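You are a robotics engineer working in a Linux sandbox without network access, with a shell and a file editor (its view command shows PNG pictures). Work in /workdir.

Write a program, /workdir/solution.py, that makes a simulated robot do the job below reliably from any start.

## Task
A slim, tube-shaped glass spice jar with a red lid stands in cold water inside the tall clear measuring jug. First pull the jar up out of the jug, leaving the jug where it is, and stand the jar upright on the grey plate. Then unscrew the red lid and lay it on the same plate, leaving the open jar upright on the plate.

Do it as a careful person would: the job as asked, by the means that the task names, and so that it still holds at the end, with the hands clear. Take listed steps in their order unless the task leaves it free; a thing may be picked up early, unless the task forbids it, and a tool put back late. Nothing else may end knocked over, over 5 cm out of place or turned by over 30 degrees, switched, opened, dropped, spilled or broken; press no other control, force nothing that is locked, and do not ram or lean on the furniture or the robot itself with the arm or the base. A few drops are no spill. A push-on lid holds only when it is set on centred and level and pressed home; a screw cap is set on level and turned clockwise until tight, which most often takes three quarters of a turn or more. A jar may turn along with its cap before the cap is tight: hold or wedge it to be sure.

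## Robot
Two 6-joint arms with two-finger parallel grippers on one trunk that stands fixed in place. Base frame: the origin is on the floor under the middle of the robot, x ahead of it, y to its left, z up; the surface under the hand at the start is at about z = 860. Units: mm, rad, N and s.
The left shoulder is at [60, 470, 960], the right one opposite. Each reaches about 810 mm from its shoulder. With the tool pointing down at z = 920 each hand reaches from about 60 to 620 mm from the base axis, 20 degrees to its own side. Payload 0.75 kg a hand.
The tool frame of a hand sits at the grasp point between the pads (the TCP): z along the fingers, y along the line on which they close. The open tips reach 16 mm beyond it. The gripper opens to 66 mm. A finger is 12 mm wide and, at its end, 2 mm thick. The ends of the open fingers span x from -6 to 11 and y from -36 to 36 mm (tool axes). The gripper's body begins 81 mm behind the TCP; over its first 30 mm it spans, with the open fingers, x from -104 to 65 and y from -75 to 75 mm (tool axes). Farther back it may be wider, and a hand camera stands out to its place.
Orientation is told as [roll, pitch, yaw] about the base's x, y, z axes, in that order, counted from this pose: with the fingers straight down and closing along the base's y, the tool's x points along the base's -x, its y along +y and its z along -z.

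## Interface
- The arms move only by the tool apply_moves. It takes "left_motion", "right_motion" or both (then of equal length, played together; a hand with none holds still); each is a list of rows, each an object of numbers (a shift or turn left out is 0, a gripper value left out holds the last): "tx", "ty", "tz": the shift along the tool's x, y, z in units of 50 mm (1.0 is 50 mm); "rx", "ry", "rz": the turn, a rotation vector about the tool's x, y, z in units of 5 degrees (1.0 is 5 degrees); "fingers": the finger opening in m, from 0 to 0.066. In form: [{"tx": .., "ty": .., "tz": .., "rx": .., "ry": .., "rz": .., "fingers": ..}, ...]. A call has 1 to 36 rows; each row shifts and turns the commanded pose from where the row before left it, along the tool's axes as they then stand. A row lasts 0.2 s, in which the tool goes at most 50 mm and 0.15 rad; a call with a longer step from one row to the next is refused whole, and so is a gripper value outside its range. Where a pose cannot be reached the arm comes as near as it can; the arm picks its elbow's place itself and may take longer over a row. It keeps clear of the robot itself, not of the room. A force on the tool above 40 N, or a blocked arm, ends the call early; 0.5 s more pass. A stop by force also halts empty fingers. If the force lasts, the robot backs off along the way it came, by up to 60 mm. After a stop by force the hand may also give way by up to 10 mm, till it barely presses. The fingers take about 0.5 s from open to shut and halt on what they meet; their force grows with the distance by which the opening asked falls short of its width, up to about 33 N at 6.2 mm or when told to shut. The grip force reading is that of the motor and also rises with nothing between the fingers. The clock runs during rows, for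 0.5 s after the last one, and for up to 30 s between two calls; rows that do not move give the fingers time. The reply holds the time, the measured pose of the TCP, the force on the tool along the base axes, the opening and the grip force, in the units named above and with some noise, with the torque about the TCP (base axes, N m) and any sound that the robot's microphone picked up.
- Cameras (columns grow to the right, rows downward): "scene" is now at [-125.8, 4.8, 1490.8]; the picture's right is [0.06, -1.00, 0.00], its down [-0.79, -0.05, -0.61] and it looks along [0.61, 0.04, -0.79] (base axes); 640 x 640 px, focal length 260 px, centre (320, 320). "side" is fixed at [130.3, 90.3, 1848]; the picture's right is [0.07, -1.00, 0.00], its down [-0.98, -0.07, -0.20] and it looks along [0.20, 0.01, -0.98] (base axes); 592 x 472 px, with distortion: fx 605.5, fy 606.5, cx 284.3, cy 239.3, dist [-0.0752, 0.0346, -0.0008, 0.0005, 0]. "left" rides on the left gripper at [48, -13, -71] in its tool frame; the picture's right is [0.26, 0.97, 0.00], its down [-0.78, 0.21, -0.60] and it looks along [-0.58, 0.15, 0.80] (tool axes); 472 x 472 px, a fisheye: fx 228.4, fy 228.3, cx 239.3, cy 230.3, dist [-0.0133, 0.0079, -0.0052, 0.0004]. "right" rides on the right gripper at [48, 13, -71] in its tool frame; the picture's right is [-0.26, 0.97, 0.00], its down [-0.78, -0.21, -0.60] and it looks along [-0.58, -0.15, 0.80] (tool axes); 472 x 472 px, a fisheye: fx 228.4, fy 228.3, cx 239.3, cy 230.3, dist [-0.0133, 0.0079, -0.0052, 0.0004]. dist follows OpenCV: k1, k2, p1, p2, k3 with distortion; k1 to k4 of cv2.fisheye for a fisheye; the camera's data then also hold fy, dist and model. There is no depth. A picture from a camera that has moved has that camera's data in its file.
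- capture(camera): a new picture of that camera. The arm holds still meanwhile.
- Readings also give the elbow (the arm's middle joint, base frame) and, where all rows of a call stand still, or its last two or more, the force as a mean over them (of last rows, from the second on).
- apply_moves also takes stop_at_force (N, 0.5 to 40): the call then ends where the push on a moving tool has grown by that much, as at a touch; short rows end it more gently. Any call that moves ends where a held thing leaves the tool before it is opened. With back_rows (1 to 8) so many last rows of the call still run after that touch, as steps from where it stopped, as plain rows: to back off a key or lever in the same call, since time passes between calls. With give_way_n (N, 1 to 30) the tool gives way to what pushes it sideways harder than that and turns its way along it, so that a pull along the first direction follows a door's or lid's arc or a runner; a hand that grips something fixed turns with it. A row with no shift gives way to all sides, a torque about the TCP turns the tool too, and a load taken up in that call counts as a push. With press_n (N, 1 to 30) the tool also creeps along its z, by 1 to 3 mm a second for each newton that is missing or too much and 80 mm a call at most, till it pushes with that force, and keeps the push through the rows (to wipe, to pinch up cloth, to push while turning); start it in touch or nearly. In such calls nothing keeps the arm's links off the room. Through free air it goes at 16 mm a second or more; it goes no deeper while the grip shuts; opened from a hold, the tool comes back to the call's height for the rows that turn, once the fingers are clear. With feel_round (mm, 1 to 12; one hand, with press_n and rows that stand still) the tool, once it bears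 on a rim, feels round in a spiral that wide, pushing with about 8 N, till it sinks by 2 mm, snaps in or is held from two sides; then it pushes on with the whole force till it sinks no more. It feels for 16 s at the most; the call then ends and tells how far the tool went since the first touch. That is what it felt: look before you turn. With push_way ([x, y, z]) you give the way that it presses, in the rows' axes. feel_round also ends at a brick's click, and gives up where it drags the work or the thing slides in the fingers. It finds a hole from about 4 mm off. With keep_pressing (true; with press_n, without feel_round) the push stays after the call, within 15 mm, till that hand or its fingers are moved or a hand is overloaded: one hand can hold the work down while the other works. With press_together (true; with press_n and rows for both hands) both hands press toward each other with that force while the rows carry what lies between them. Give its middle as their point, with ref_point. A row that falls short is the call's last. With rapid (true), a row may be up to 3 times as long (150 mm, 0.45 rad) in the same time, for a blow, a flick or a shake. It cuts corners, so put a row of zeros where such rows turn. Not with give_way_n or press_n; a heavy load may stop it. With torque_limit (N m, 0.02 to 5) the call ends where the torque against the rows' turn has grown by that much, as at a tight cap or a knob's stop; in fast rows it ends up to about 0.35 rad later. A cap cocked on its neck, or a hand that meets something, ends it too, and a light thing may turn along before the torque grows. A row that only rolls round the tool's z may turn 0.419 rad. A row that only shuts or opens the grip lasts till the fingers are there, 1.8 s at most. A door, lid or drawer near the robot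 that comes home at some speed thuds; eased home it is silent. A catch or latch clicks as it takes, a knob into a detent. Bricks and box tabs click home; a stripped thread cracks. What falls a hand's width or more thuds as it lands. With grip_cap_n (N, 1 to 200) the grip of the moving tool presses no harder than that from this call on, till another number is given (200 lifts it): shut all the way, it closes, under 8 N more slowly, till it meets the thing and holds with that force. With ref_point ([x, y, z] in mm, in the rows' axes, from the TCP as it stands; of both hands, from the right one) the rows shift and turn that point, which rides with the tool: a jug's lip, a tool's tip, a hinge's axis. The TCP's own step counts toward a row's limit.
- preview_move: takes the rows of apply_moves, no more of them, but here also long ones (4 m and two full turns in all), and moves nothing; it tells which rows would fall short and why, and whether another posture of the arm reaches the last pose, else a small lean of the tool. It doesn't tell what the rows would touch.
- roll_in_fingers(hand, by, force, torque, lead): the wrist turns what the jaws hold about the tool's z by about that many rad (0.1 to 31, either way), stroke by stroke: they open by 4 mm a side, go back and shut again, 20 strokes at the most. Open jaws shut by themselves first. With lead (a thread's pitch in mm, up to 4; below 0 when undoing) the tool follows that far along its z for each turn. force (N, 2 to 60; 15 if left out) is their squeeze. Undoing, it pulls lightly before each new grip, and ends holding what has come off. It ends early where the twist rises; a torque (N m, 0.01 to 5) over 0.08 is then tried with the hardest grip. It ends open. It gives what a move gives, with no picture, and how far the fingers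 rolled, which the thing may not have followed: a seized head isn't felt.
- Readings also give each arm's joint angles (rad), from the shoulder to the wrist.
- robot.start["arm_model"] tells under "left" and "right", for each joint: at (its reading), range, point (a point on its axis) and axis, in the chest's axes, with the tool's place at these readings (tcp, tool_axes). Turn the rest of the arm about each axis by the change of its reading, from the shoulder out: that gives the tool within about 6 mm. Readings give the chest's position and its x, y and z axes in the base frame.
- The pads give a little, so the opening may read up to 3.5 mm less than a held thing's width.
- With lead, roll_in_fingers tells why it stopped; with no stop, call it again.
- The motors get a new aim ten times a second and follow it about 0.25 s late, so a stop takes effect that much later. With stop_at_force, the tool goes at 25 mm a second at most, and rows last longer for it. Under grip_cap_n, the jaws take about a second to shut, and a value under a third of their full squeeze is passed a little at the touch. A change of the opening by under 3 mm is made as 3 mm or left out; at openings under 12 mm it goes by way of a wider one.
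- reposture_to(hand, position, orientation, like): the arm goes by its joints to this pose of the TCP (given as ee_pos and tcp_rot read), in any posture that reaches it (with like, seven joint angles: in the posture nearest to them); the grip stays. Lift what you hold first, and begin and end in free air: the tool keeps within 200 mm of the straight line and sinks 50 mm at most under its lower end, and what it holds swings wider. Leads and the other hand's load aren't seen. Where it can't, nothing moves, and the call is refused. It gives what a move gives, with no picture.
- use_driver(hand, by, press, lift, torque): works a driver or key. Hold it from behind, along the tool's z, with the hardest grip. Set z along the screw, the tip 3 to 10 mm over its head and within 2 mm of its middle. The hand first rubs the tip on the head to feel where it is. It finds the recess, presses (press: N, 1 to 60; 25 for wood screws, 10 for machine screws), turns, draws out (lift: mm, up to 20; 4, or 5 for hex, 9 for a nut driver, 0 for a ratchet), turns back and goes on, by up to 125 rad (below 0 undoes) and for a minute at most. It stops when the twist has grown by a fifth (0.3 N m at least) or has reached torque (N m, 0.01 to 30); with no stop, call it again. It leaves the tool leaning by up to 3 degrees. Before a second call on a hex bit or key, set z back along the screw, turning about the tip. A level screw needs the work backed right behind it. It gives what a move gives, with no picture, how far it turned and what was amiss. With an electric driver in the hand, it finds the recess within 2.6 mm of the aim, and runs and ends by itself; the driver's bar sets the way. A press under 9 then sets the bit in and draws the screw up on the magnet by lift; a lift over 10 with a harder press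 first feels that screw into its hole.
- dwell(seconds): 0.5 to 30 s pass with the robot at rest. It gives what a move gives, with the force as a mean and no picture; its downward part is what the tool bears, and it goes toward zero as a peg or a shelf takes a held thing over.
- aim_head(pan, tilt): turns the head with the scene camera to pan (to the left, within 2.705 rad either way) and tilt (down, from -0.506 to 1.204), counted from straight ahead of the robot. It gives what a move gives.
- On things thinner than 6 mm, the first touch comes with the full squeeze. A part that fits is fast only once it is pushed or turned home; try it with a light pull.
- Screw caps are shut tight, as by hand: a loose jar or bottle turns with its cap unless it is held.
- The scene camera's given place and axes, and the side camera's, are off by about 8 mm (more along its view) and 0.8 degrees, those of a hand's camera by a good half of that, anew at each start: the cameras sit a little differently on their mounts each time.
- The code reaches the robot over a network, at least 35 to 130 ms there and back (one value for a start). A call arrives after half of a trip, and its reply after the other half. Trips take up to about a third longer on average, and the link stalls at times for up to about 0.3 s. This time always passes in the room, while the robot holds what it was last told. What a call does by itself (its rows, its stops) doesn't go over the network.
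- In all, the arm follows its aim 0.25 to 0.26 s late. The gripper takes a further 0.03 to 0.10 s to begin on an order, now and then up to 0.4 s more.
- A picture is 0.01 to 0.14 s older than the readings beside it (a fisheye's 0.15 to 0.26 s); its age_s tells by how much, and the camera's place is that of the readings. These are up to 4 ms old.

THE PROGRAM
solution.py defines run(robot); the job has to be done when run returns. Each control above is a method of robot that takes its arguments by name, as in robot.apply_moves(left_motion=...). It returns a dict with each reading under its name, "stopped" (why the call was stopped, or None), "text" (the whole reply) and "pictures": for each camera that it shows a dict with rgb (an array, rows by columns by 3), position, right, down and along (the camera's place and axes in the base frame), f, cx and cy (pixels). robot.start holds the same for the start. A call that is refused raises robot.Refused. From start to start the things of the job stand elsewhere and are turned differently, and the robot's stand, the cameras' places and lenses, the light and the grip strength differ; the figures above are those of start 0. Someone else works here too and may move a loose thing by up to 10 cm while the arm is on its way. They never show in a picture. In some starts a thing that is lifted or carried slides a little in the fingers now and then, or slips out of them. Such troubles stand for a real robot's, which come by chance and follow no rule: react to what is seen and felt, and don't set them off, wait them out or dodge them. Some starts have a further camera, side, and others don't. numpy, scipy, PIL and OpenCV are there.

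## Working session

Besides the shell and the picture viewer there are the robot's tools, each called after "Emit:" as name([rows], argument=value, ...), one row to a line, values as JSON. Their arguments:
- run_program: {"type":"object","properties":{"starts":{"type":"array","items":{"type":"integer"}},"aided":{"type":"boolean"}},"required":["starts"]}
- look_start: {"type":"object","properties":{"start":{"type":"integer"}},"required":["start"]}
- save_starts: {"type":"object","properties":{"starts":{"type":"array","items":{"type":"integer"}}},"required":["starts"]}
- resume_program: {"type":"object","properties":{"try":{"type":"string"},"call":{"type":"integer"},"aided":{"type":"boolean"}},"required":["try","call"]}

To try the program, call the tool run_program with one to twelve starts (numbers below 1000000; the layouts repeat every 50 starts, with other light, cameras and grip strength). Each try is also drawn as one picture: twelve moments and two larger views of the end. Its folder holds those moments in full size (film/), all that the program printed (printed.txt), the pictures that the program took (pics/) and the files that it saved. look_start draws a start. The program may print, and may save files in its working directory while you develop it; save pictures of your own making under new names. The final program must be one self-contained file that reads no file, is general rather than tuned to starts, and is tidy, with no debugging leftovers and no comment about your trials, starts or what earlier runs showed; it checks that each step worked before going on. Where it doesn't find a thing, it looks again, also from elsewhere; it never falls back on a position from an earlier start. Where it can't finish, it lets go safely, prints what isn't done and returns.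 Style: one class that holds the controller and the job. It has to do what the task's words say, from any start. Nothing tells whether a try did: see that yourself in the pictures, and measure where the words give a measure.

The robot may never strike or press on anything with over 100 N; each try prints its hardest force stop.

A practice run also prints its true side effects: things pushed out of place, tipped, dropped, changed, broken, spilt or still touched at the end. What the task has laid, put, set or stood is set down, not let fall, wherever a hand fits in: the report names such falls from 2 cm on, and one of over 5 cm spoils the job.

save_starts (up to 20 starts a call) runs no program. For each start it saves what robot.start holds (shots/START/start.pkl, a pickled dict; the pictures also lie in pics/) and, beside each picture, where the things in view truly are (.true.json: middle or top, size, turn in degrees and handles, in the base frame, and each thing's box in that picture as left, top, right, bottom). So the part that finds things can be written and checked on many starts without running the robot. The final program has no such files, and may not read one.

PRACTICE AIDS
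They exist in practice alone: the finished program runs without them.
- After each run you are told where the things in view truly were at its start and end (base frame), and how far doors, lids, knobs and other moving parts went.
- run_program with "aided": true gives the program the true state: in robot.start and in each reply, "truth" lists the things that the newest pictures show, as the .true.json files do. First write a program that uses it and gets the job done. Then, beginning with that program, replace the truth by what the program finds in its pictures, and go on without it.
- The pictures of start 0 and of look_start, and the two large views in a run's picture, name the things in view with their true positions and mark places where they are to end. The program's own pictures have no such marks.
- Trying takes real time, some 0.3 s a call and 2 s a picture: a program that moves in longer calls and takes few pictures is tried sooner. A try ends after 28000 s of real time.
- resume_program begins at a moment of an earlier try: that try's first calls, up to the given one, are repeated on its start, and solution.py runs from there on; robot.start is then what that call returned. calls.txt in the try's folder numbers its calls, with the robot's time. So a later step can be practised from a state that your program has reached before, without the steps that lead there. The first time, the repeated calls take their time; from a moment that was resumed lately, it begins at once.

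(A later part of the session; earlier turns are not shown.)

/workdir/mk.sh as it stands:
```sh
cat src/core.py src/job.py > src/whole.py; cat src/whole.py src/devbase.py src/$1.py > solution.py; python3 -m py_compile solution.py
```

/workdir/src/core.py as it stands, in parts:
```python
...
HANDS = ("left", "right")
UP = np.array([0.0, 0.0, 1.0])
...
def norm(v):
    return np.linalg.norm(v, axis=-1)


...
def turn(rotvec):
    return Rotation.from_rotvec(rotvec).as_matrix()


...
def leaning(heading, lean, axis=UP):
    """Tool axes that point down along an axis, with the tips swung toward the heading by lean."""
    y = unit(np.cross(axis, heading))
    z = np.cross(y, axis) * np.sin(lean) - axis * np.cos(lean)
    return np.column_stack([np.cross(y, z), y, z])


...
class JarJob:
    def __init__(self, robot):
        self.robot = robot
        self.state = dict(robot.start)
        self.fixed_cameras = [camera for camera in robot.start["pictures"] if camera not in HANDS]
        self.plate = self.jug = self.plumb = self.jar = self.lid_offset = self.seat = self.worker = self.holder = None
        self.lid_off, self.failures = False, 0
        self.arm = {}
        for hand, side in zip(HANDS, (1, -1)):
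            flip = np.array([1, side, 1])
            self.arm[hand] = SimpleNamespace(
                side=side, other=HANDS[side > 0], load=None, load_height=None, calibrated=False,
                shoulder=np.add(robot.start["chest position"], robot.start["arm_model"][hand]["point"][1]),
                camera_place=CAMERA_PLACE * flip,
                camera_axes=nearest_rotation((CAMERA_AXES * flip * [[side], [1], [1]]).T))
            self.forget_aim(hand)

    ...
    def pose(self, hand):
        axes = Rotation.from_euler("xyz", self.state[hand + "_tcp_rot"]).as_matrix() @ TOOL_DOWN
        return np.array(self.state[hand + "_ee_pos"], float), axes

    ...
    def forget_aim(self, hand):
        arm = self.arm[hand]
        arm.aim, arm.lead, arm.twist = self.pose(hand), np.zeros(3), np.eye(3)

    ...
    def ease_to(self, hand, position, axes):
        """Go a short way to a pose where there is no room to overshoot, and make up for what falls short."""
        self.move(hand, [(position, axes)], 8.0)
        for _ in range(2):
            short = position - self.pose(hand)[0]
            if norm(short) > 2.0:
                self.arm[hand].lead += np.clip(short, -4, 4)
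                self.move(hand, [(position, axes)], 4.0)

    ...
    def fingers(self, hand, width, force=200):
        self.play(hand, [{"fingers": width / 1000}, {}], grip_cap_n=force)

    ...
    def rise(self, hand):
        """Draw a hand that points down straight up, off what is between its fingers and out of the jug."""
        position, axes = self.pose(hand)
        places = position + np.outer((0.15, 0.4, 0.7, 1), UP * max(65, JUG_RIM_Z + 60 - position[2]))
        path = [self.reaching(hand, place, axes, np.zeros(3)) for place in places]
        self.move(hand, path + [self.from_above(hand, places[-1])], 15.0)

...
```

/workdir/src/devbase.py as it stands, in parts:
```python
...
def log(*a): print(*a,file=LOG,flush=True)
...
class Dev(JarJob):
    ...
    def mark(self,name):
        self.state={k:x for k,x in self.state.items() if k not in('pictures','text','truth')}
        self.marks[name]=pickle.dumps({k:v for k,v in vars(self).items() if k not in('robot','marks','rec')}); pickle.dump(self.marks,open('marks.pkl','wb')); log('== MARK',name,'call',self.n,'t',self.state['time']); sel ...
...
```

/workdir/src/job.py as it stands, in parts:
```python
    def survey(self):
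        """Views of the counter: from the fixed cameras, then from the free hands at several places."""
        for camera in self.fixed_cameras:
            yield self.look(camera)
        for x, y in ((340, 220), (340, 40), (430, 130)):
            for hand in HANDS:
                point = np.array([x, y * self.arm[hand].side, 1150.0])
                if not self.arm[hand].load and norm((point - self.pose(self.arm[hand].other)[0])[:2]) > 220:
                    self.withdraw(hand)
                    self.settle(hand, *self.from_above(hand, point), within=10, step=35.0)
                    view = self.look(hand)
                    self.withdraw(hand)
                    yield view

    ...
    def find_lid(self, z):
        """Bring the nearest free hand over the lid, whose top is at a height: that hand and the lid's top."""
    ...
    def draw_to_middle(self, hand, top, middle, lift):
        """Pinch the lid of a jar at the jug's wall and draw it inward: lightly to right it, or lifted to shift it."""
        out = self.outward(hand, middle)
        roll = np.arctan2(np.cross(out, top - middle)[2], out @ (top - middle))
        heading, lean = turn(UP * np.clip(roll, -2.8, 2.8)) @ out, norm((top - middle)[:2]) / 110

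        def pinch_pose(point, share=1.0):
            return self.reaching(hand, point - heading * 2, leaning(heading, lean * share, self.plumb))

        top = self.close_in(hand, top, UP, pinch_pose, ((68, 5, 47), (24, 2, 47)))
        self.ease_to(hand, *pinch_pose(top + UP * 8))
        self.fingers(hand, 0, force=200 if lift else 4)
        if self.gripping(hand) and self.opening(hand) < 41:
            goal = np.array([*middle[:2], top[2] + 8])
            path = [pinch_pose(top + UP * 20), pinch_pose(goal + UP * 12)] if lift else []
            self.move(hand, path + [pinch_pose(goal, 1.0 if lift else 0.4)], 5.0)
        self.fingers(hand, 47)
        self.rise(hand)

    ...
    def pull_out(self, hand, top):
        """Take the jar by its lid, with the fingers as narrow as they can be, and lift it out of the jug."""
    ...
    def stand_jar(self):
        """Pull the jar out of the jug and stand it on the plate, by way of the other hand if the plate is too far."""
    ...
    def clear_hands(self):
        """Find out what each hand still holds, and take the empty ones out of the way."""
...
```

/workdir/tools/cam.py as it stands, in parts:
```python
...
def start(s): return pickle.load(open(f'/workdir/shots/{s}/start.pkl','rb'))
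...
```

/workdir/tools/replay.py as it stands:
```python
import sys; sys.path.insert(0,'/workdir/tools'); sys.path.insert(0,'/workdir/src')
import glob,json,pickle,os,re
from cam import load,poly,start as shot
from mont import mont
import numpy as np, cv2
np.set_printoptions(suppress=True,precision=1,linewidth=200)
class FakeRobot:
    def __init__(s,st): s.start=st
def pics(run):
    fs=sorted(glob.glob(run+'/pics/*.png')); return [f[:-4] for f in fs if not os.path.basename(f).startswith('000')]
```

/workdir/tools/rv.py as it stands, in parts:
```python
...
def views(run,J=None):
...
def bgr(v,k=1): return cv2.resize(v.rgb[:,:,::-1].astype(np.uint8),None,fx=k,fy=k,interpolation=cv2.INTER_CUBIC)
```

```bash
cd /workdir && sed -n 418,480p src/job.py; cat src/devbase.py; cat src/exp9.py src/full.py; cat tools/brief.sh; cat tools/rv.py; ls; ls runs 2>/dev/null | tail -30
```

```text
        self.withdraw(self.worker)

    def clear_hands(self):
        """Find out what each hand still holds, and take the empty ones out of the way."""
        self.call("dwell", seconds=1.0)
        for hand in sorted(HANDS, key=self.sideways):
            if self.arm[hand].load and not self.gripping(hand):
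                self.arm[hand].load = None
            if not self.arm[hand].load:
                if self.opening(hand) < 46:
                    self.fingers(hand, 53)
                self.withdraw(hand)
                self.fingers(hand, 66)

    def put_down(self):
        """Set down whatever is still held: back into the jug, or else on the plate."""
        if self.seat and self.arm[self.holder].load and not self.lid_off:
            self.let_go(self.worker)
        for hand in sorted(HANDS, key=self.sideways):
            if self.arm[hand].load:
                if self.seat and hand == self.holder:
                    self.take_back()
                    hand = self.worker
                spot = self.plate + self.outward(hand, self.plate) * (-32 if self.arm[hand].load_height == LID_HEIGHT else 25)
                if not self.sideways(hand):
                    spot = spot if self.jug is None else self.jug
                    self.lift(hand)
                    self.carry(hand, np.array([*spot[:2], CARRY_Z]))
                self.carry(hand, spot + UP * 38, within=3)
                self.set_down(hand, spot, 53)
                self.withdraw(hand)

    def attempt(self, step, tries):
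        for failures in range(tries):
            self.failures = failures
            try:
                step()
                return True
            except (Unfinished, self.robot.Refused) as trouble:
                print(f"Trouble in {step.__name__}: {trouble}")
                if step != self.clear_hands:
                    self.attempt(self.clear_hands, 2)
        return False

    def run(self):
        steps = {"pull the jar out and stand it on the plate": self.stand_jar,
                 "unscrew the lid": self.unscrew,
                 "lay the lid on the plate": self.lay_lid,
                 "leave the open jar upright on the plate": self.stand_open_jar}
        for hand in HANDS:
            self.make_view(hand, self.robot.start["pictures"][hand])
        self.attempt(self.clear_hands, 2)
        for done, step in enumerate(steps.values()):
            if not self.attempt(step, 4):
                print("Not done: " + "; ".join(list(steps)[done:]) + ".")
                if not self.attempt(self.put_down, 2):
                    print("A hand may still hold something: it found no safe place to let go.")
                return
        print("Done: the open jar and its lid are on the plate.")


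np.set_printoptions(suppress=True,precision=1,linewidth=220)
import pickle,traceback
LOG=open('log.txt','w')
def log(*a): print(*a,file=LOG,flush=True)
def deg(v): return np.degrees(v[:2])
class Dev(JarJob):
    known=('stopped','text','time','pictures','truth','stops so far')
    def __init__(self,robot,resume=None):
        self.rec=[]; self.T={}; self.tag=''; self.n=0; self.marks={}; self.npic=0
        if resume:
            self.__dict__.update(pickle.loads(pickle.load(open('/workdir/runs/'+resume[0]+'/marks.pkl','rb'))[resume[1]])); self.robot=robot
        else: super().__init__(robot)
        self.take(robot.start)
    def mark(self,name):
        self.state={k:x for k,x in self.state.items() if k not in('pictures','text','truth')}
        self.marks[name]=pickle.dumps({k:v for k,v in vars(self).items() if k not in('robot','marks','rec')}); pickle.dump(self.marks,open('marks.pkl','wb')); log('== MARK',name,'call',self.n,'t',self.state['time']); self.tag=name
    def take(self,r):
        for t in r.get('truth') or []:
            old=self.T.get(t['name'])
            if old and t['name'] in('measuring jug','side plate') and np.linalg.norm(np.subtract(old['centre'],t['centre']))>1.5: log('   MOVED',t['name'],old['centre'],t['centre'],t['yaw'])
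            self.T[t['name']]=t
    def call(self,control,**a):
        r=super().call(control,**a); self.take(r); self.n+=1
        if r.get('stopped'): log('   STOP',self.n,r['stopped'])
        for k,x in r.items():
            if k not in self.known and not k.startswith(('left_','right_','chest','head','stopped')) and 'joints allow' not in k and x is not None: log('   KEY',k,x)
        if control=='roll_in_fingers':
            for h in HANDS: self.show('roll',h)
        return r
    def play(self,hand,rows,**k):
        super().play(hand,rows,**k)
        if getattr(self,'goal',None) is not None: self.errs.append(self.pose(hand)[0]-self.goal)
    def settle(self,hand,position,*a,**k):
        self.goal=position; self.errs=[]
        try: super().settle(hand,position,*a,**k)
        finally: self.goal=None
        log('   settle',hand[0],position,*self.errs,'lead',self.arm[hand].lead)
    def look(self,camera):
        r=self.robot.capture(camera=camera); self.take(r); v=self.make_view(camera,r['pictures'][camera]); self.n+=1
        self.rec.append(dict(camera=camera,state={k:x for k,x in self.state.items() if k not in('pictures','text','truth')},tag=self.tag,T=dict(self.T),arm=pickle.dumps({h:vars(a) for h,a in self.arm.items()})))
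        pickle.dump(self.rec,open('log.pkl','wb')); log(f'  look #{len(self.rec)-1}',camera,self.tr())
        return v
    def tr(self):
        return ' | '.join(f"{n[-3:]} {np.array(self.T[n]['centre'],int)} t{self.T[n]['tilt']} y{self.T[n]['yaw']:.0f}" for n in('lid','saffron jar') if n in self.T)
    def show(self,tag,h):
        p,R=self.pose(h)
        log('  ',tag,h,self.state['time'],p,'z',R[:,2]*57.3,'F',self.state[h+'_contact_force'],'T',self.state[h+'_ft_torque'],'op',self.opening(h),self.state[h+'_gripper_force'],self.tr())
    def fit_red(self,view,top,axis,*a):
        r=super().fit_red(view,top,axis,*a); log('     red',view.camera,top,deg(axis),'->',r[0],deg(r[1]),f'{r[2]:.2f}'); return r
    def fit_plate(self,view,c):
        r=super().fit_plate(view,c); self.pf.append(r); return r
    def set_down(self,hand,spot,*a):
        self.sd=[]; z=self.carrying(hand,spot)[0][2]
        try: super().set_down(hand,spot,*a)
        finally:
            log('   down',hand,' '.join(f'{c-z:.0f}/{p-z:.1f}/{f:.0f}' for c,p,f in self.sd[-8:-1] )); self.sd=None
    def move(self,hand,path,*a):
        super().move(hand,path,*a)
        if getattr(self,'sd',None) is not None: self.sd.append((path[-1][0][2],self.pose(hand)[0][2],self.state[hand+'_contact_force'][2]))
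    def see_plate(self,view,*a,**k):
        self.pf=[]; r=super().see_plate(view,*a,**k); 
        log('     plate',view.camera,r,[round(float(f[1]),2) for f in self.pf],'true',self.T.get('side plate',{}).get('centre')); return r
    def see_water(self,view,top):
        r=super().see_water(view,top); log('     water',None if r is None else r-top); return r
    def ease_to(self,hand,position,*a,**k):
        self.goal=position; self.errs=[]
        try: super().ease_to(hand,position,*a,**k)
        finally: self.goal=None
        log('   ease',hand[0],position,*self.errs,'lead',self.arm[hand].lead)
    def rise(self,hand):
        self.show('rise',hand); super().rise(hand)
    def grip(self,hand,*a,**k):
        try: super().grip(hand,*a,**k)
        finally: self.show('grip',hand)
    def let_go(self,hand,*a):
        self.show('before',hand); super().let_go(hand,*a); self.show('let go',hand)
    def calibrate(self,v):
        super().calibrate(v); log('cal',v.camera,self.arm[v.camera].calibrated,self.arm[v.camera].camera_place)
    def attempt(self,step,tries):
        def f():
            if step.__name__!='clear_hands': self.mark(step.__name__+('_again' if step.__name__ in self.marks else ''))
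            try: step()
            except Exception as e:
                log('UNFINISHED',step.__name__,repr(e),' < '.join(fr.name for fr in traceback.extract_tb(e.__traceback__)[::-1])); raise
        f.__name__=step.__name__
        return super().attempt(step if step.__name__=='clear_hands' else f,tries)
def stages(robot,names,resume=None):
    j=Dev(robot,resume); go=not resume
    for n in names:
        go=go or n==resume[1]
        try:
            if go: j.mark(n); getattr(j,n)()
        except Exception as e: log('UNFINISHED',repr(e),traceback.format_exc()[-600:]); print('UNFINISHED',n,repr(e)); return j
    j.mark('end'); return j
def run(robot):
    j=Dev(robot,('016_start412','unscrew')); hand=j.worker; top=j.jar
    lean=j.lean_for_plate(hand)
    top=j.close_in(hand,top,UP,lambda point:j.from_above(hand,point,lean),((68,5,56),(26,3,56),(4,2,56)))
    j.settle(hand,*j.from_above(hand,top-UP*25,lean),step=10.)
    j.grip(hand,top,UP)
    p,a=j.pose(hand)
    for k in range(1,13):
        try: j.move(hand,[(p+UP*14*k,a)],15.)
        except Unfinished as e: log(e); j.show('lost',hand); break
        j.show('up',hand)
    j.call('dwell',seconds=3); j.show('end',hand); j.look(hand)
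def run(robot):
    j=Dev(robot); j.run(); j.mark('end')
for d in runs/$1_start*; do echo "== $d $(tail -1 $d/log.txt | cut -c1-60) | $(tail -1 $d/printed.txt | cut -c1-100)"; grep -h "UNFIN\|STOP\|KEY\|MOVED" $d/log.txt | cut -c1-${2:-200}; done
import sys; sys.path.insert(0,'/workdir/tools')
from replay import *
import importlib
from whole import *
from types import SimpleNamespace
def views(run,J=None):
    s=int(run.split('start')[-1])%50
    rec=pickle.load(open(run+'/log.pkl','rb')); P=pics(run)[-len(rec):]
    out=[]
    for r,p in zip(rec,P):
        j=(J or JarJob)(FakeRobot(ST)); j.state=r['state']
        for h,a in pickle.loads(r['arm']).items(): vars(j.arm[h]).update(a)
        v=j.make_view(r['camera'],load(p)); v.tag=r['tag']; v.T=r['T']; v.j=j; v.path=p; out.append(v)
    return out
ST=shot(0)
def bgr(v,k=1): return cv2.resize(v.rgb[:,:,::-1].astype(np.uint8),None,fx=k,fy=k,interpolation=cv2.INTER_CUBIC)
__pycache__
mk.sh
out
pics
runs
shots
solution.py
src
start0
tools
013_start23
013_start26
013_start39
013_start5
013_start7
013_start9
014_start39
015_start14
015_start17
015_start2
015_start21
015_start28
015_start35
015_start39
015_start9
016_start101
016_start153
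016_start206
016_start258
016_start310
016_start361
016_start412
016_start463
016_start515
016_start566
017_start412
018_start101
018_start258
018_start412
018_start566
```

```bash
cd /workdir && grep -n "MARK\|UNFIN\|STOP" runs/016_start566/log.txt | head; sed -n 1,40p runs/016_start566/calls.txt | cut -c1-160; ls runs/016_start566 runs/016_start566/pics | head -50
```

```text
3:== MARK stand_jar call 6 t 11.1
27:   STOP 22 stopped in row 14 (left hand): the held thing left the tool; the commanded pose is now the measured one
29:UNFINISHED stand_jar Unfinished('stopped in row 14 (left hand): the held thing left the tool; the commanded pose is now the measured one') play < play < settle < settle < lift < pick_up < stand_jar < f
30:== MARK stand_jar_again call 28 t 41.5
55:UNFINISHED stand_jar Unfinished('the left hand has no grip') grip < grip < pick_up < stand_jar < f
57:== MARK stand_jar_again call 54 t 86.0
101:   STOP 86 stopped in row 5 (left hand): the force on the tool passed its limit at 40 N (the readings are from after the stop) (hand on the other arm); the commanded pose is now the measured one
103:UNFINISHED stand_jar Unfinished('stopped in row 5 (left hand): the force on the tool passed its limit at 40 N (the readings are from after the stop) (hand on the other arm); the commanded pose is now the measured one') play < play < settle < settle < share < stand_jar < f
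105:== MARK stand_jar_again call 92 t 156.5
115:UNFINISHED stand_jar Unfinished('the right hand does not see the jar') share < stand_jar < f
1 1.9 s dwell
2 3.6 s apply_moves
3 4.6 s apply_moves
4 7.8 s apply_moves
5 10.1 s apply_moves
6 11.1 s apply_moves
7 11.2 s capture
8 11.6 s capture
9 15.3 s apply_moves
10 15.4 s capture
11 17.8 s apply_moves
12 19.0 s apply_moves
13 19.1 s capture
14 21.4 s apply_moves
15 21.5 s capture
16 24.0 s apply_moves
17 25.2 s apply_moves
18 25.4 s capture
19 27.6 s apply_moves
20 27.8 s capture
21 29.1 s apply_moves
22 33.2 s apply_moves
23 34.8 s dwell
24 36.2 s apply_moves
25 38.5 s apply_moves
26 39.7 s apply_moves
27 40.5 s apply_moves
28 41.5 s apply_moves
29 41.7 s capture
30 42.1 s capture
31 45.7 s apply_moves
32 47.7 s apply_moves
33 47.8 s capture
34 50.4 s apply_moves
35 51.6 s apply_moves
36 51.9 s capture
37 54.6 s apply_moves
38 54.7 s capture
39 57.4 s apply_moves
40 58.7 s apply_moves
runs/016_start566:
calls.txt
film
film.png
log.pkl
log.txt
marks.pkl
pics
printed.txt
solution.py

runs/016_start566/pics:
000_left.json
000_left.png
000_right.json
000_right.png
000_scene.json
000_scene.png
000_side.json
000_side.png
008_scene.json
008_scene.png
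009_scene.json
009_scene.png
011_left.json
011_left.png
015_left.json
015_left.png
017_left.json
017_left.png
021_left.json
021_left.png
023_left.json
023_left.png
035_scene.json
035_scene.png
036_scene.json
036_scene.png
040_left.json
040_left.png
043_left.json
043_left.png
046_left.json
046_left.png
049_left.json
049_left.png
056_left.json
056_left.png
068_scene.json
068_scene.png
```

```bash
cd /workdir && cat > src/exp10.py <<'E'
def run(robot):
    j=Dev(robot,('016_start566','stand_jar_again')); j.plumb=UP.copy(); j.jug=None
    j.failures=1
    for k in range(3):
        try:
            j.stand_jar(); break
        except Unfinished as e:
            log('UNFINISHED',repr(e),' < '.join(fr.name for fr in traceback.extract_tb(e.__traceback__)[::-1])); j.clear_hands()
    j.mark('end')
E
sh mk.sh exp10
```

```text
(no output)
```

Emit:
resume_program(try="016_start566", call=28, aided=true)

```text
start 566: the program crashed; ended at 158 s after 70 calls; force stops 0; side effects: saffron jar is still touched; picture: runs/019_start566/film.png
truly, at the start (base frame, mm): saffron jar middle [390.0, 134.0, 914.0], turned -90.0 degrees; side plate middle [373.0, -119.0, 870.0], turned 8.0 degrees; lid middle [390.0, 134.0, 958.0], turned -90.0 degrees; measuring jug middle [405.0, 134.0, 932.0], turned 0.0 degrees; dish of chopped pistachios middle [600.0, 300.0, 875.0], turned -90.0 degrees; pestle middle [580.0, 434.0, 879.0], turned -82.0 degrees; utensil drawer middle [463.0, 160.0, 742.0], slid to 0.0 (shut 0.0, open 340.0); pinch bowl middle [663.0, 89.0, 881.0], turned -90.0 degrees; ramekin of semolina middle [720.0, 310.0, 883.0], turned -90.0 degrees
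truly, at the end (base frame, mm): saffron jar middle [203.0, 58.0, 996.0], turned -160.0 degrees; side plate middle [373.0, -119.0, 870.0], turned 8.0 degrees; lid middle [203.0, 56.0, 1040.0], turned -160.0 degrees; measuring jug middle [398.0, 133.0, 932.0], turned 3.0 degrees; utensil drawer middle [463.0, 160.0, 742.0], slid to 0.0 (shut 0.0, open 340.0); pestle middle [580.0, 434.0, 879.0], turned -82.0 degrees; dish of chopped pistachios middle [600.0, 300.0, 875.0], turned -90.0 degrees
truly, parts that move: utensil drawer slides from 0 (shut) to 340 (open) mm: 0 at the start, 0 to 0 on the way, 0 at the end
Traceback (most recent call last):
  File "solution.py", line 1102, in run
    j.stand_jar(); break
    ~~~~~~~~~~~^^
  File "solution.py", line 837, in stand_jar
    self.place_from_side(hand)
    ~~~~~~~~~~~~~~~~~~~~^^^^^^
  File "solution.py", line 785, in place_from_side
    sight = np.array(self.robot.start["pictures"][camera]["position"]) - self.plate
                     ~~~~~~~~~~~~~~~~~~~~~~~~~~~~^^^^^^^^
KeyError: 'scene'
```

```bash
cd /workdir && cut -c1-230 runs/019_start566/log.txt | head -90
```

```text
   MOVED measuring jug [149.0, 64.0, 895.0] [404.0, 133.0, 932.0] 0.0
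UNFINISHED Unfinished('the left arm is held up') settle < settle < carry < find_plate_anew < stand_jar < run
  look #0 scene lid [380 103 957] t23 y-89 | jar [384 120 916] t23 y-89
     plate scene [ 362.  -116.4  862.3] [0.86, 0.0, 0.0, 0.0] true [373.0, -119.0, 870.0]
  look #1 scene lid [380 103 957] t23 y-89 | jar [384 120 916] t23 y-89
     red scene [369.6 105.  966.3] [0. 0.] -> [368.8 105.7 966.1] [0. 0.] 0.97
     red scene [ 516.  -110.6  965.3] [0. 0.] -> [ 515.1 -100.   965.3] [0. 0.] 0.28
     red scene [595.8  28.6 957.5] [0. 0.] -> [583.4  28.8 957.4] [-0.  0.] 0.50
   settle l [ 355.  122. 1092.] [ 0.   1.2 -0.7] lead [-0.  -1.2  0.7]
  look #2 left lid [380 103 957] t23 y-89 | jar [384 120 916] t23 y-89
     red left [372.7 104.2 967. ] [0. 0.] -> [372.7 104.3 966.4] [-0.  0.] 0.87
     red left [519.2  25.1 957.6] [0. 0.] -> [513.1  21.5 957.6] [ 0. -0.] 0.15
   settle l [ 375.   101.6 1034.8] [ 0.1 -1.1  2.7] lead [-0.1 -0.1 -2. ]
  look #3 left lid [380 103 957] t23 y-89 | jar [384 120 916] t23 y-89
     red left [375.2 105.2 966.4] [0. 0.] -> [376.1 104.8 963.2] [-0. -0.] 0.72
     red left [460.   64.3 969.6] [0. 0.] -> [461.3  62.3 969.6] [-0.  0.] 0.30
     red left [536.1   8.9 957.8] [0. 0.] -> [539.8   2.7 957.9] [ 0. -0.] 0.22
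     water [  6.  27. -57.]
   settle l [ 375.8  103.4 1032.1] [ 0.9  0.4 -0.2] lead [-1.1 -0.5 -1.9]
  look #4 left lid [380 103 957] t23 y-89 | jar [384 120 916] t23 y-89
     red left [377.1 104.  963.6] [0. 0.] -> [377.3 101.9 962.4] [-0. -0.] 0.72
   MOVED measuring jug [404.0, 133.0, 932.0] [401.0, 131.0, 935.0] 0.0
   settle l [377.  100.4 987.3] [0.9 0.6 2.4] [1.  0.6 1.2] lead [-3.  -1.6 -5.6]
  look #5 left lid [380  99 958] t25 y-89 | jar [383 118 917] t25 y-89
     red left [379.5  98.9 964.7] [0. 0.] -> [379.1  96.5 963.5] [-0. -0.] 0.57
   MOVED measuring jug [400.0, 131.0, 934.0] [399.0, 124.0, 939.0] 2.0
   ease l [378.7  95.  972.4] [-1.9 -0.  -0.1] lead [-3.  -1.6 -5.6]
   MOVED measuring jug [399.0, 125.0, 938.0] [399.0, 134.0, 932.0] 4.0
   rise left 74.9 [377.7 127.4 963.6] z [ -2.1  -5.  -57. ] F [2.4, -1.7, 2.2] T [-0.17, -0.1, 0.01] op 46.4 0.1 lid [387 141 959] t0 y-101 | jar [387 140 914] t0 y-101
   MOVED measuring jug [399.0, 134.0, 933.0] [398.0, 133.0, 932.0] 3.0
   settle l [ 384.6  129.2 1035.4] [-4.7 -0.9 -5.2] [ 1.1 -0.6  1.4] lead [ 0.5 -0.1 -1.9]
  look #6 left lid [387 139 958] t0 y-103 | jar [387 139 914] t0 y-103
     red left [380.9 139.7 966.6] [0. 0.] -> [381.3 140.6 967.9] [0. 0.] 0.83
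     red left [482.2  67.1 958.4] [0. 0.] -> [473.4  66.3 958.4] [-0.  0.] 0.33
     water [ -6.  -9. -57.]
   settle l [ 382.1  141.9 1036.2] [-1.5  0.1 -0.2] lead [ 2.  -0.1 -1.6]
  look #7 left lid [387 139 958] t0 y-103 | jar [387 139 914] t0 y-103
     red left [381.6 138.5 967.2] [0. 0.] -> [382.2 139.1 965.4] [ 0. -0.] 0.90
   settle l [383.  140.4 989.7] [-0.  -0.4 -0.1] lead [ 2.1  0.3 -1.5]
  look #8 left lid [387 139 958] t0 y-103 | jar [387 139 914] t0 y-103
     red left [383.9 141.2 966.9] [0. 0.] -> [384.4 141.4 965.4] [ 0. -0.] 0.95
   ease l [385.2 142.7 973.7] [-1.  -2.1  0.8] [-0.7 -0.7 -1.3] lead [ 3.1  2.4 -2.3]
   rise left 98.8 [378.3 134.7 971.8] z [  3.    4.7 -57. ] F [4.2, -4.5, 6.6] T [0.24, 0.29, 0.0] op 46.8 0.1 lid [381 132 958] t0 y-103 | jar [381 132 914] t0 y-103
   settle l [ 377.7  129.  1035.4] [2.8 1.2 0.5] lead [ 0.3  1.1 -2.8]
  look #9 left lid [381 132 958] t0 y-103 | jar [381 132 914] t0 y-103
     red left [374.9 132.1 966.6] [0. 0.] -> [376.2 132.6 966.3] [0. 0.] 0.80
     red left [470.7  57.1 958. ] [0. 0.] -> [471.6  54.9 958. ] [0. 0.] 0.17
     red left [617.4  31.9 960.8] [0. 0.] -> [616.1  31.8 960.7] [ 0. -0.] 0.53
     water [  0.   -1.5 -57. ]
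   settle l [378.7 130.  992.7] [ 0.3  0.2 -0.8] lead [ 0.   0.9 -2.1]
  look #10 left lid [381 132 958] t0 y-103 | jar [381 132 914] t0 y-103
     red left [376.7 133.5 966.3] [0. 0.] -> [378.6 133.4 966.3] [0. 0.] 0.95
   settle l [381.1 130.8 986.7] [-1.7 -0.4 -0.5] lead [ 1.7  1.3 -1.6]
  look #11 left lid [381 132 958] t0 y-103 | jar [381 132 914] t0 y-103
     red left [379.3 133.  966.9] [0. 0.] -> [378.9 133.6 966. ] [0. 0.] 0.93
   settle l [381.4 131.  976.4] [ 0.8 -0.1  1.2] lead [ 0.9  1.5 -2.8]
  look #12 left lid [381 132 958] t0 y-103 | jar [381 132 914] t0 y-103
     red left [379.7 133.2 966.6] [0. 0.] -> [379.2 133.9 966.9] [0. 0.] 0.87
   ease l [381.7 131.3 970.3] [-0.4  0.6  0.5] lead [ 0.9  1.5 -2.8]
   grip left 119.7 [381.7 131.9 970.4] z [  3.6  -3.9 -57.1] F [8.0, -8.8, 13.2] T [0.49, 0.31, 0.02] op 37.8 33.7 lid [381 132 958] t0 y-103 | jar [381 132 914] t0 y-103
   settle l [ 376.6  137.3 1139.5] [-1.2  0.9 -2.2] lead [ 2.   0.6 -0.7]
  look #13 left lid [ 375  137 1125] t4 y-102 | jar [ 377  135 1081] t4 y-102
     red left [ 373.2  138.7 1134.3] [-2.3  2.7] -> [ 372.3  140.6 1137. ] [-2.3  2.7] 0.79
     red left [ 380.4  135.4 1127.7] [-2.3  2.7] -> [ 372.3  140.5 1137. ] [-2.3  2.7] 0.79
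     red left [ 377.   137.1 1111.8] [-2.3  2.7] -> [ 377.7  138.  1112.9] [-2.3  2.7] 0.24
   settle l [ 290.  228. 1136.] [-0.2  1.1  1.3] lead [ 2.3 -0.5 -1.9]
  look #14 scene lid [ 291  230 1126] t1 y-101 | jar [ 291  230 1081] t1 y-101
     plate scene [ 362.8 -116.5  861.9] [0.89, 0.0, 0.0, 0.23] true [373.0, -119.0, 870.0]
   settle l [ 199.7   56.1 1060. ] [ 2.2  0.3 -1.5] lead [ 0.  -0.8 -0.4]
  look #15 left lid [ 204   56 1045] t2 y-160 | jar [ 204   57 1001] t2 y-160
     red left [ 202.2   62.  1057.4] [ 0.2 -0.5] -> [ 202.4   59.8 1056.9] [ 0.2 -0.5] 0.90
     red left [ 202.3   56.2 1049.2] [ 0.2 -0.5] -> [ 202.4   59.8 1056.9] [ 0.2 -0.5] 0.88
     red left [ 199.4   50.2 1040.8] [ 0.2 -0.5] -> [ 202.4   59.8 1056.9] [ 0.2 -0.5] 0.93
   settle r [ 181.4  -18.2 1032.5] [-0.9 -2.4 -6.5] [-0.2 -0.4  0.3] lead [1.  2.9 6.2]
  look #16 right lid [ 203   56 1044] t2 y-160 | jar [ 204   58 1000] t2 y-160
     red right [ 196.3   64.9 1043.6] [0.7 4.2] -> [ 193.9   61.7 1044.3] [-1.   1.2] 1.00
   settle r [ 184.1   19.8 1010.4] [-0.1  1.1 -1.4] lead [1.2 1.8 7.6]
  look #17 right lid [ 203   56 1044] t2 y-160 | jar [203  58 999] t2 y-160
     red right [ 192.7   60.5 1044.8] [-1.1  0.8] -> [ 193.1   61.  1044.7] [-1.6 -0.6] 1.00
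   ease r [194.6  62.4 998.2] [-0.2 -2.1 -1.2] [0.7 1.4 2.1] [0.9 1.6 1.8] lead [0.7 2.4 6.8]
   grip right 151.2 [195.5  64.4 999.8] z [ 14.3  53.7 -13.9] F [0.8, -3.9, 3.2] T [0.1, 0.02, 0.12] op 39.8 33.0 lid [ 203   56 1043] t3 y-160 | jar [203  58 998] t3 y-160
   before left 151.2 [ 200.9   57.2 1055.5] z [ -1.8  -4.1 -57.1] F [-0.5, 3.2, -0.5] T [-0.06, -0.06, -0.06] op 37.8 33.1 lid [ 203   56 1043] t3 y-160 | jar [203  58 998] t3 y-160
   let go left 152.5 [ 200.7   56.9 1055.3] z [ -2.   -4.2 -57.1] F [1.0, -1.3, 4.7] T [0.37, 0.03, -0.02] op 65.9 0.1 lid [ 203   57 1042] t3 y-160 | jar [203  58 997] t3 y-160
   rise left 152.5 [ 200.7   56.9 1055.3] z [ -2.   -4.2 -57.1] F [1.0, -1.3, 4.7] T [0.37, 0.03, -0.02] op 65.9 0.1 lid [ 203   57 1042] t3 y-160 | jar [203  58 997] t3 y-160
```

View /workdir/runs/019_start566/film.png

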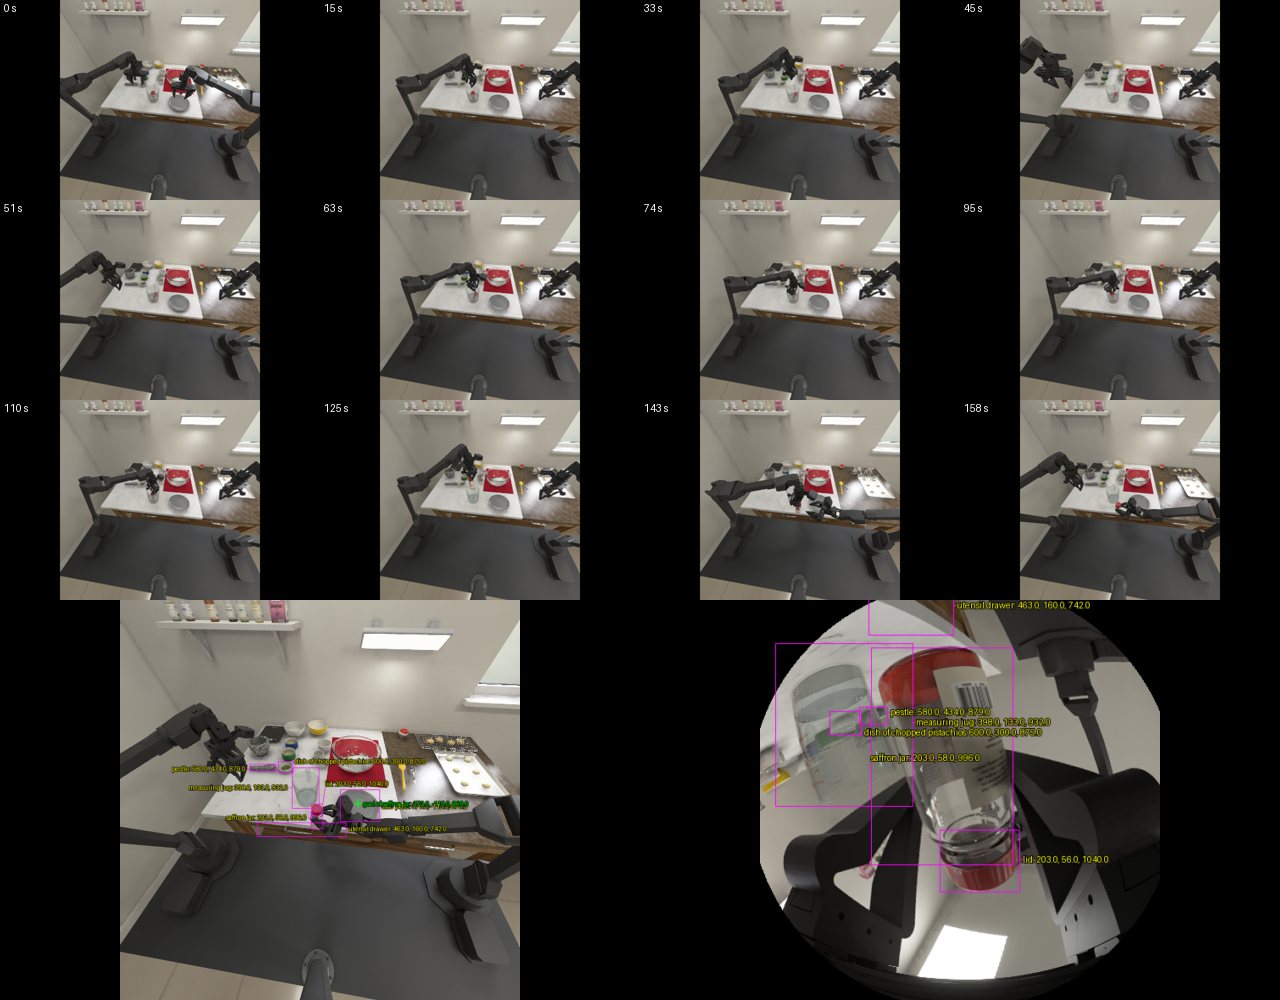

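```bash
cd /workdir && ls runs/019_start566/pics | grep png | head -12; ls runs/019_start566/film; python3 - <<'E'
import sys; sys.path.insert(0,'tools'); sys.path.insert(0,'src')
from rv import *
V=views('runs/019_start566')
cv2.imwrite('out/m.png',np.vstack([np.hstack([bgr(V[i]) for i in (3,4,5)]),np.hstack([bgr(V[i]) for i in (6,7,8)])]))
E
```

```text
044_scene.png
045_scene.png
047_left.png
050_left.png
054_left.png
058_left.png
068_left.png
071_left.png
073_left.png
083_left.png
087_left.png
090_left.png
00_0s.png
01_15s.png
02_33s.png
03_45s.png
04_51s.png
05_63s.png
06_74s.png
07_95s.png
08_110s.png
09_125s.png
10_143s.png
11_158s.png
```

View /workdir/out/m.png

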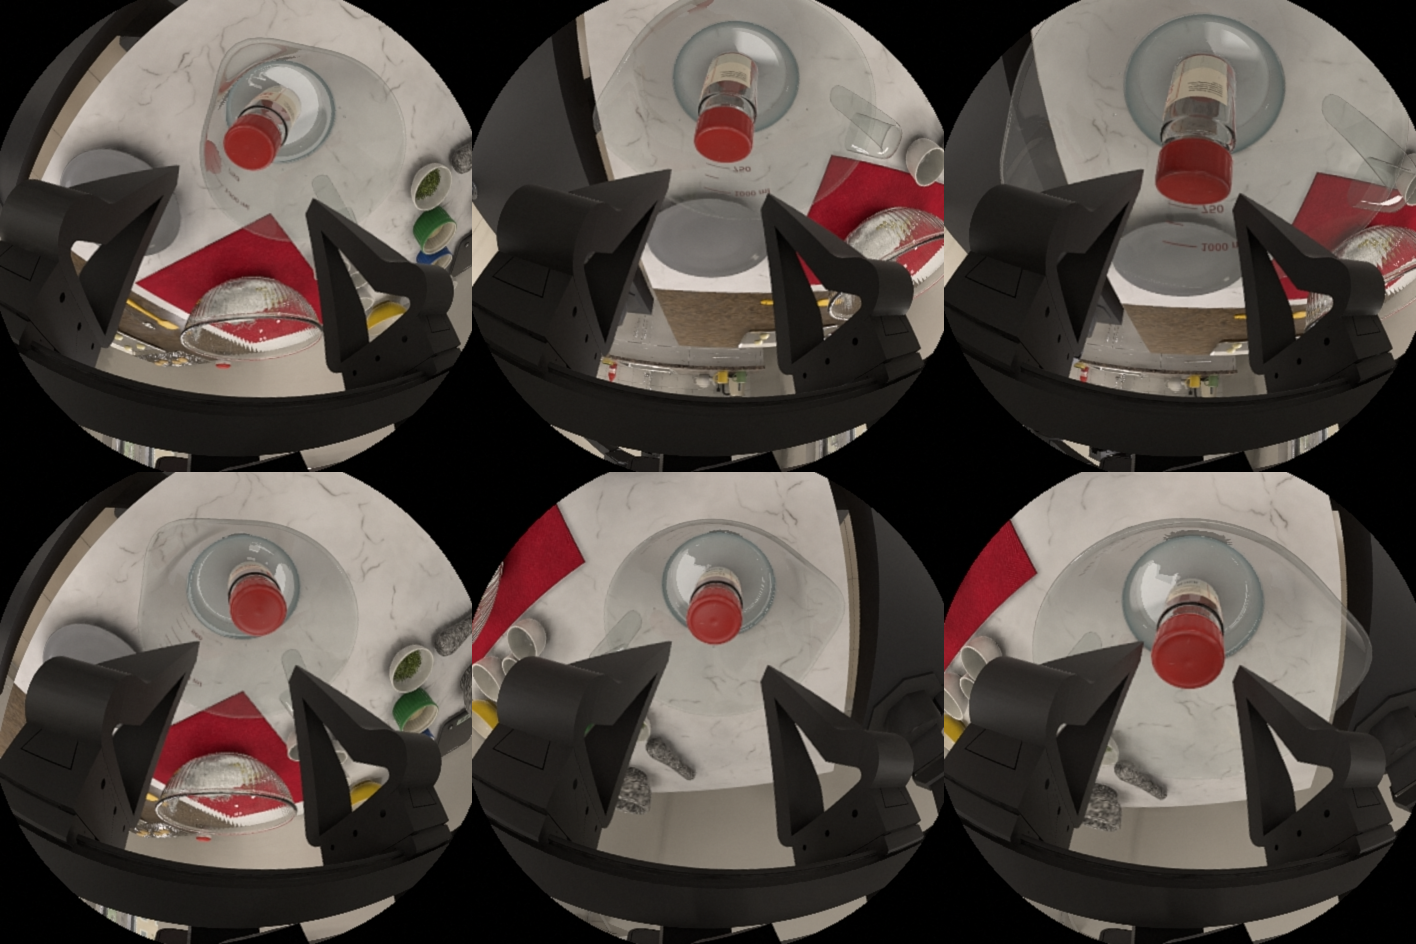

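```bash
cd /workdir && grep -h "ease" runs/018*/log.txt | cut -c1-170
```

```text
   ease l [441.7 185.6 971.7] [-1.2 -0.2 -2.6] [-1.3 -0.1 -2.9] [-1.6  0.1 -0.4] lead [ 0.7  1.  -1.3]
   ease r [ 199.7   67.2 1013.9] [ 1.7 -1.  -1. ] [ 0.7  0.2 -0.4] lead [0.2 3.3 8.1]
   ease r [401.4 -61.3 941.7] [-0.5 -2.   0.8] [-0.8 -2.2 -3.8] [ 1.1  0.2 -0.9] lead [1.7 2.7 6.6]
   ease l [207.9 -58.2 996.5] [ 0.  -0.3 -2.6] [ 0.  -1.4 -3.3] [ 0.1 -1.4 -4.4] lead [-0.4 -1.2 11.5]
   ease l [447.7  57.6 967.1] [-0.6 -0.5  1.2] lead [ 0.3 -0.2 -5.4]
   ease r [ 197.4   49.3 1008.3] [ 1.5 -1.6 -0.4] [ 2.1 -0.  -0.4] [-0.5  1.  -0. ] lead [-1.7  4.1  8.1]
   ease r [ 399.5 -169.4  939.7] [-0.3 -1.6  0.3] lead [-0.8 -0.3  0.8]
   ease l [172.6 -64.9 977.2] [-2.6 -0.3 -0.7] [ 0.3 -0.9 -0.4] lead [ 1.6 -2.9  6.1]
   ease l [433.1  92.6 972.6] [-0.6  0.9 -5.5] [-1.   0.5 -3.6] [-0.5 -0.3  3.5] lead [-0.1 -0.9  2.2]
   ease l [430.1  91.1 972.2] [-0.8 -0.3  0.1] lead [-1.7 -0.5 -7.2]
   ease r [204.9  63.8 994. ] [ 0.6 -1.5 -0.2] lead [2.8 2.2 7.4]
   ease r [ 486.9 -132.4  937.3] [ 1.4 -0.4  1.1] lead [ 1.6 -0.1  4.9]
   ease l [187.  -52.8 994.9] [-0.8  1.3 -0.8] lead [-1.5 -2.1  7.2]
   ease l [392.  133.5 970.6] [-0.4 -0.4 -2. ] [-0.8 -0.3 -2.6] [-1.8  0.9 -2.8] lead [-1.  -0.1 -1.2]
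   ease l [395.1 137.2 971. ] [-1.   0.5 -1.8] [-1.2  0.6 -2.3] [-1.6  1.  -1.5] lead [ 0.3 -0.5 -3.7]
   ease r [ 194.7   59.4 1000.4] [-0.5 -0.7 -2.6] [0.  1.4 0.2] lead [1.8 3.4 9.2]
   ease r [ 367.7 -118.2  936.7] [ 0.8 -1.4  0.1] lead [ 0.3 -0.2  2.3]
   ease l [212.2 -52.9 990.7] [-0.   0.  -1.4] lead [ 0.1 -3.5  6.8]
```

```bash
cd /workdir && python3 - <<'E'
import re
c=open('src/core.py').read()
c=c.replace('''        self.fixed_cameras = [camera for camera in robot.start["pictures"] if camera not in HANDS]
''','''        self.fixed_cameras = {camera: np.array(picture["position"], float)
                              for camera, picture in robot.start["pictures"].items() if camera not in HANDS}
''')
c=c.replace('''            short = position - self.pose(hand)[0]
            if norm(short) > 2.0:
                self.arm[hand].lead += np.clip(short, -4, 4)
''','''            short = np.clip(position - self.pose(hand)[0], -4, [4, 4, 0])
            if norm(short) > 2.0:
                self.arm[hand].lead += short
''')
open('src/core.py','w').write(c)
j=open('src/job.py').read()
j=j.replace('''        for camera in self.fixed_cameras:
            sight = np.array(self.robot.start["pictures"][camera]["position"]) - self.plate
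''','''        for camera, place in self.fixed_cameras.items():
            sight = place - self.plate
''')
j=j.replace('''heading, lean = turn(UP * np.clip(roll, -2.8, 2.8)) @ out, norm((top - middle)[:2]) / 110''','''heading, lean = turn(UP * np.clip(roll, -2.8, 2.8)) @ out, min(norm((top - middle)[:2]) / 70, 0.4)''')
j=j.replace("point - heading * 2, leaning(heading, lean * share","point - heading * 10 * lean, leaning(heading, lean * share")
j=j.replace("((68, 5, 47), (24, 2, 47)))\n        self.ease_to(hand, *pinch_pose(top + UP * 8))","((68, 5, 46), (28, 2, 46)))\n        self.ease_to(hand, *pinch_pose(top + UP * 8))")
j=j.replace("        self.fingers(hand, 47)\n        self.rise(hand)","        self.fingers(hand, 46)\n        self.rise(hand)")
open('src/job.py','w').write(j)
E
cat > src/exp10.py <<'E'
def run(robot):
    j=Dev(robot,('016_start566','stand_jar_again')); j.plumb=UP.copy(); j.jug=None
    j.fixed_cameras={'scene':np.array([-125,0,1490.])}
    for a in j.arm.values(): a.load=None
    for h in HANDS: j.forget_aim(h)
    try:
        hand,top=j.find_lid(967.); j.pull_out(hand,top)
    except Unfinished as e:
        log('UNFINISHED',repr(e),' < '.join(fr.name for fr in traceback.extract_tb(e.__traceback__)[::-1])); j.clear_hands()
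    j.mark('end')
E
sh mk.sh exp10
```

```text
(no output)
```

Emit:
resume_program(try="016_start566", call=28, aided=true)

```text
start 566: the program ran to its end; ended at 52 s after 7 calls; force stops 0; side effects: none; picture: runs/020_start566/film.png
truly, at the start (base frame, mm): saffron jar middle [390.0, 134.0, 914.0], turned -90.0 degrees; side plate middle [373.0, -119.0, 870.0], turned 8.0 degrees; lid middle [390.0, 134.0, 958.0], turned -90.0 degrees; measuring jug middle [405.0, 134.0, 932.0], turned 0.0 degrees; dish of chopped pistachios middle [600.0, 300.0, 875.0], turned -90.0 degrees; pestle middle [580.0, 434.0, 879.0], turned -82.0 degrees; utensil drawer middle [463.0, 160.0, 742.0], slid to 0.0 (shut 0.0, open 340.0); pinch bowl middle [663.0, 89.0, 881.0], turned -90.0 degrees; ramekin of semolina middle [720.0, 310.0, 883.0], turned -90.0 degrees
truly, at the end (base frame, mm): saffron jar middle [384.0, 120.0, 916.0], turned -89.0 degrees; side plate middle [373.0, -119.0, 870.0], turned 8.0 degrees; lid middle [380.0, 103.0, 957.0], turned -89.0 degrees; measuring jug middle [404.0, 133.0, 932.0], turned 0.0 degrees; pestle middle [580.0, 434.0, 879.0], turned -82.0 degrees; dish of chopped pistachios middle [600.0, 300.0, 875.0], turned -90.0 degrees
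truly, parts that move: utensil drawer slides from 0 (shut) to 340 (open) mm: 0 at the start, 0 to 0 on the way, 0 at the end
```

```bash
cd /workdir && grep -v "  red " runs/020_start566/log.txt | cut -c1-230 | head -50
```

```text
   MOVED measuring jug [149.0, 64.0, 895.0] [404.0, 133.0, 932.0] 0.0
  look #0 scene lid [380 103 957] t23 y-89 | jar [384 120 916] t23 y-89
UNFINISHED Unfinished('the left arm is held up') settle < settle < hover < find_lid < run
== MARK end call 99 t 52.4
```

```bash
cd /workdir && sed -i 's/^    j.fixed_cameras=.*/&; j.state.update(robot.start)/' src/exp10.py && sh mk.sh exp10
```

```text
(no output)
```

Emit:
resume_program(try="016_start566", call=28, aided=true)

```text
start 566: the program ran to its end; ended at 69 s after 17 calls; force stops 0; side effects: none; picture: runs/021_start566/film.png
truly, at the start (base frame, mm): saffron jar middle [390.0, 134.0, 914.0], turned -90.0 degrees; side plate middle [373.0, -119.0, 870.0], turned 8.0 degrees; lid middle [390.0, 134.0, 958.0], turned -90.0 degrees; measuring jug middle [405.0, 134.0, 932.0], turned 0.0 degrees; dish of chopped pistachios middle [600.0, 300.0, 875.0], turned -90.0 degrees; pestle middle [580.0, 434.0, 879.0], turned -82.0 degrees; utensil drawer middle [463.0, 160.0, 742.0], slid to 0.0 (shut 0.0, open 340.0); pinch bowl middle [663.0, 89.0, 881.0], turned -90.0 degrees; ramekin of semolina middle [720.0, 310.0, 883.0], turned -90.0 degrees
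truly, at the end (base frame, mm): saffron jar middle [382.0, 116.0, 916.0], turned -95.0 degrees; side plate middle [373.0, -119.0, 870.0], turned 8.0 degrees; lid middle [376.0, 99.0, 957.0], turned -95.0 degrees; measuring jug middle [402.0, 127.0, 932.0], turned -5.0 degrees; pestle middle [580.0, 434.0, 879.0], turned -82.0 degrees; dish of chopped pistachios middle [600.0, 300.0, 875.0], turned -90.0 degrees
truly, parts that move: utensil drawer slides from 0 (shut) to 340 (open) mm: 0 at the start, 0 to 0 on the way, 0 at the end
```

```bash
cd /workdir && grep -v "  red " runs/021_start566/log.txt | cut -c1-230 | head -50
```

```text
   MOVED measuring jug [149.0, 64.0, 895.0] [404.0, 133.0, 932.0] 0.0
  look #0 scene lid [380 103 957] t23 y-89 | jar [384 120 916] t23 y-89
   settle l [ 355.1  120.7 1122.3] [-2.9  2.6  5.6] lead [ 2.9 -2.6 -5.6]
  look #1 left lid [380 103 957] t23 y-89 | jar [384 120 916] t23 y-89
   settle l [ 373.2  101.  1034.8] [ 1.4 -0.9 -0.7] lead [ 1.5 -1.8 -4.9]
  look #2 left lid [380 103 957] t23 y-89 | jar [384 120 916] t23 y-89
     water [  6.   28.5 -57. ]
   settle l [ 375.7  105.7 1032.5] [1.8 0.6 1.6] lead [-0.3 -2.4 -6.5]
  look #3 left lid [380 103 957] t23 y-89 | jar [384 120 916] t23 y-89
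   settle l [378.4 102.6 994. ] [0.5 0.2 1.3] lead [-0.8 -2.6 -7.8]
  look #4 left lid [380 102 957] t23 y-90 | jar [384 119 916] t23 y-90
UNFINISHED Unfinished('the lid is not where it was') close_in < draw_to_middle < centre_in_jug < pull_out < run
   MOVED measuring jug [403.0, 133.0, 933.0] [403.0, 130.0, 934.0] -3.0
   rise left 59.8 [378.1 103.2 993.4] z [ -4.4 -21.7 -52.9] F [-0.4, 2.0, 3.4] T [-0.16, -0.26, 0.03] op 52.6 0.0 lid [377 100 957] t24 y-93 | jar [383 117 917] t24 y-93
   MOVED measuring jug [403.0, 130.0, 934.0] [402.0, 127.0, 932.0] -5.0
== MARK end call 109 t 69.2
```

```bash
cd /workdir && grep "  red " runs/021_start566/log.txt | cut -c1-230 | tail -4; python3 - <<'E'
import sys; sys.path.insert(0,'tools'); sys.path.insert(0,'src')
from rv import *
V=views('runs/021_start566')
cv2.imwrite('out/m.png',np.hstack([bgr(V[i],1.6) for i in (3,4)]))
E
```

```text
     red left [459.2  63.6 968.8] [0. 0.] -> [461.   62.1 968.7] [-0.  0.] 0.32
     red left [533.8   8.6 957.6] [0. 0.] -> [537.8   1.6 957.6] [ 0. -0.] 0.23
     red left [378.9 101.9 965.1] [0. 0.] -> [378.2 101.9 964.6] [ 0. -0.] 0.60
     red left [379.3 101.3 965.3] [0. 0.] -> [380.  101.7 965.9] [-0. -0.] 0.47
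```

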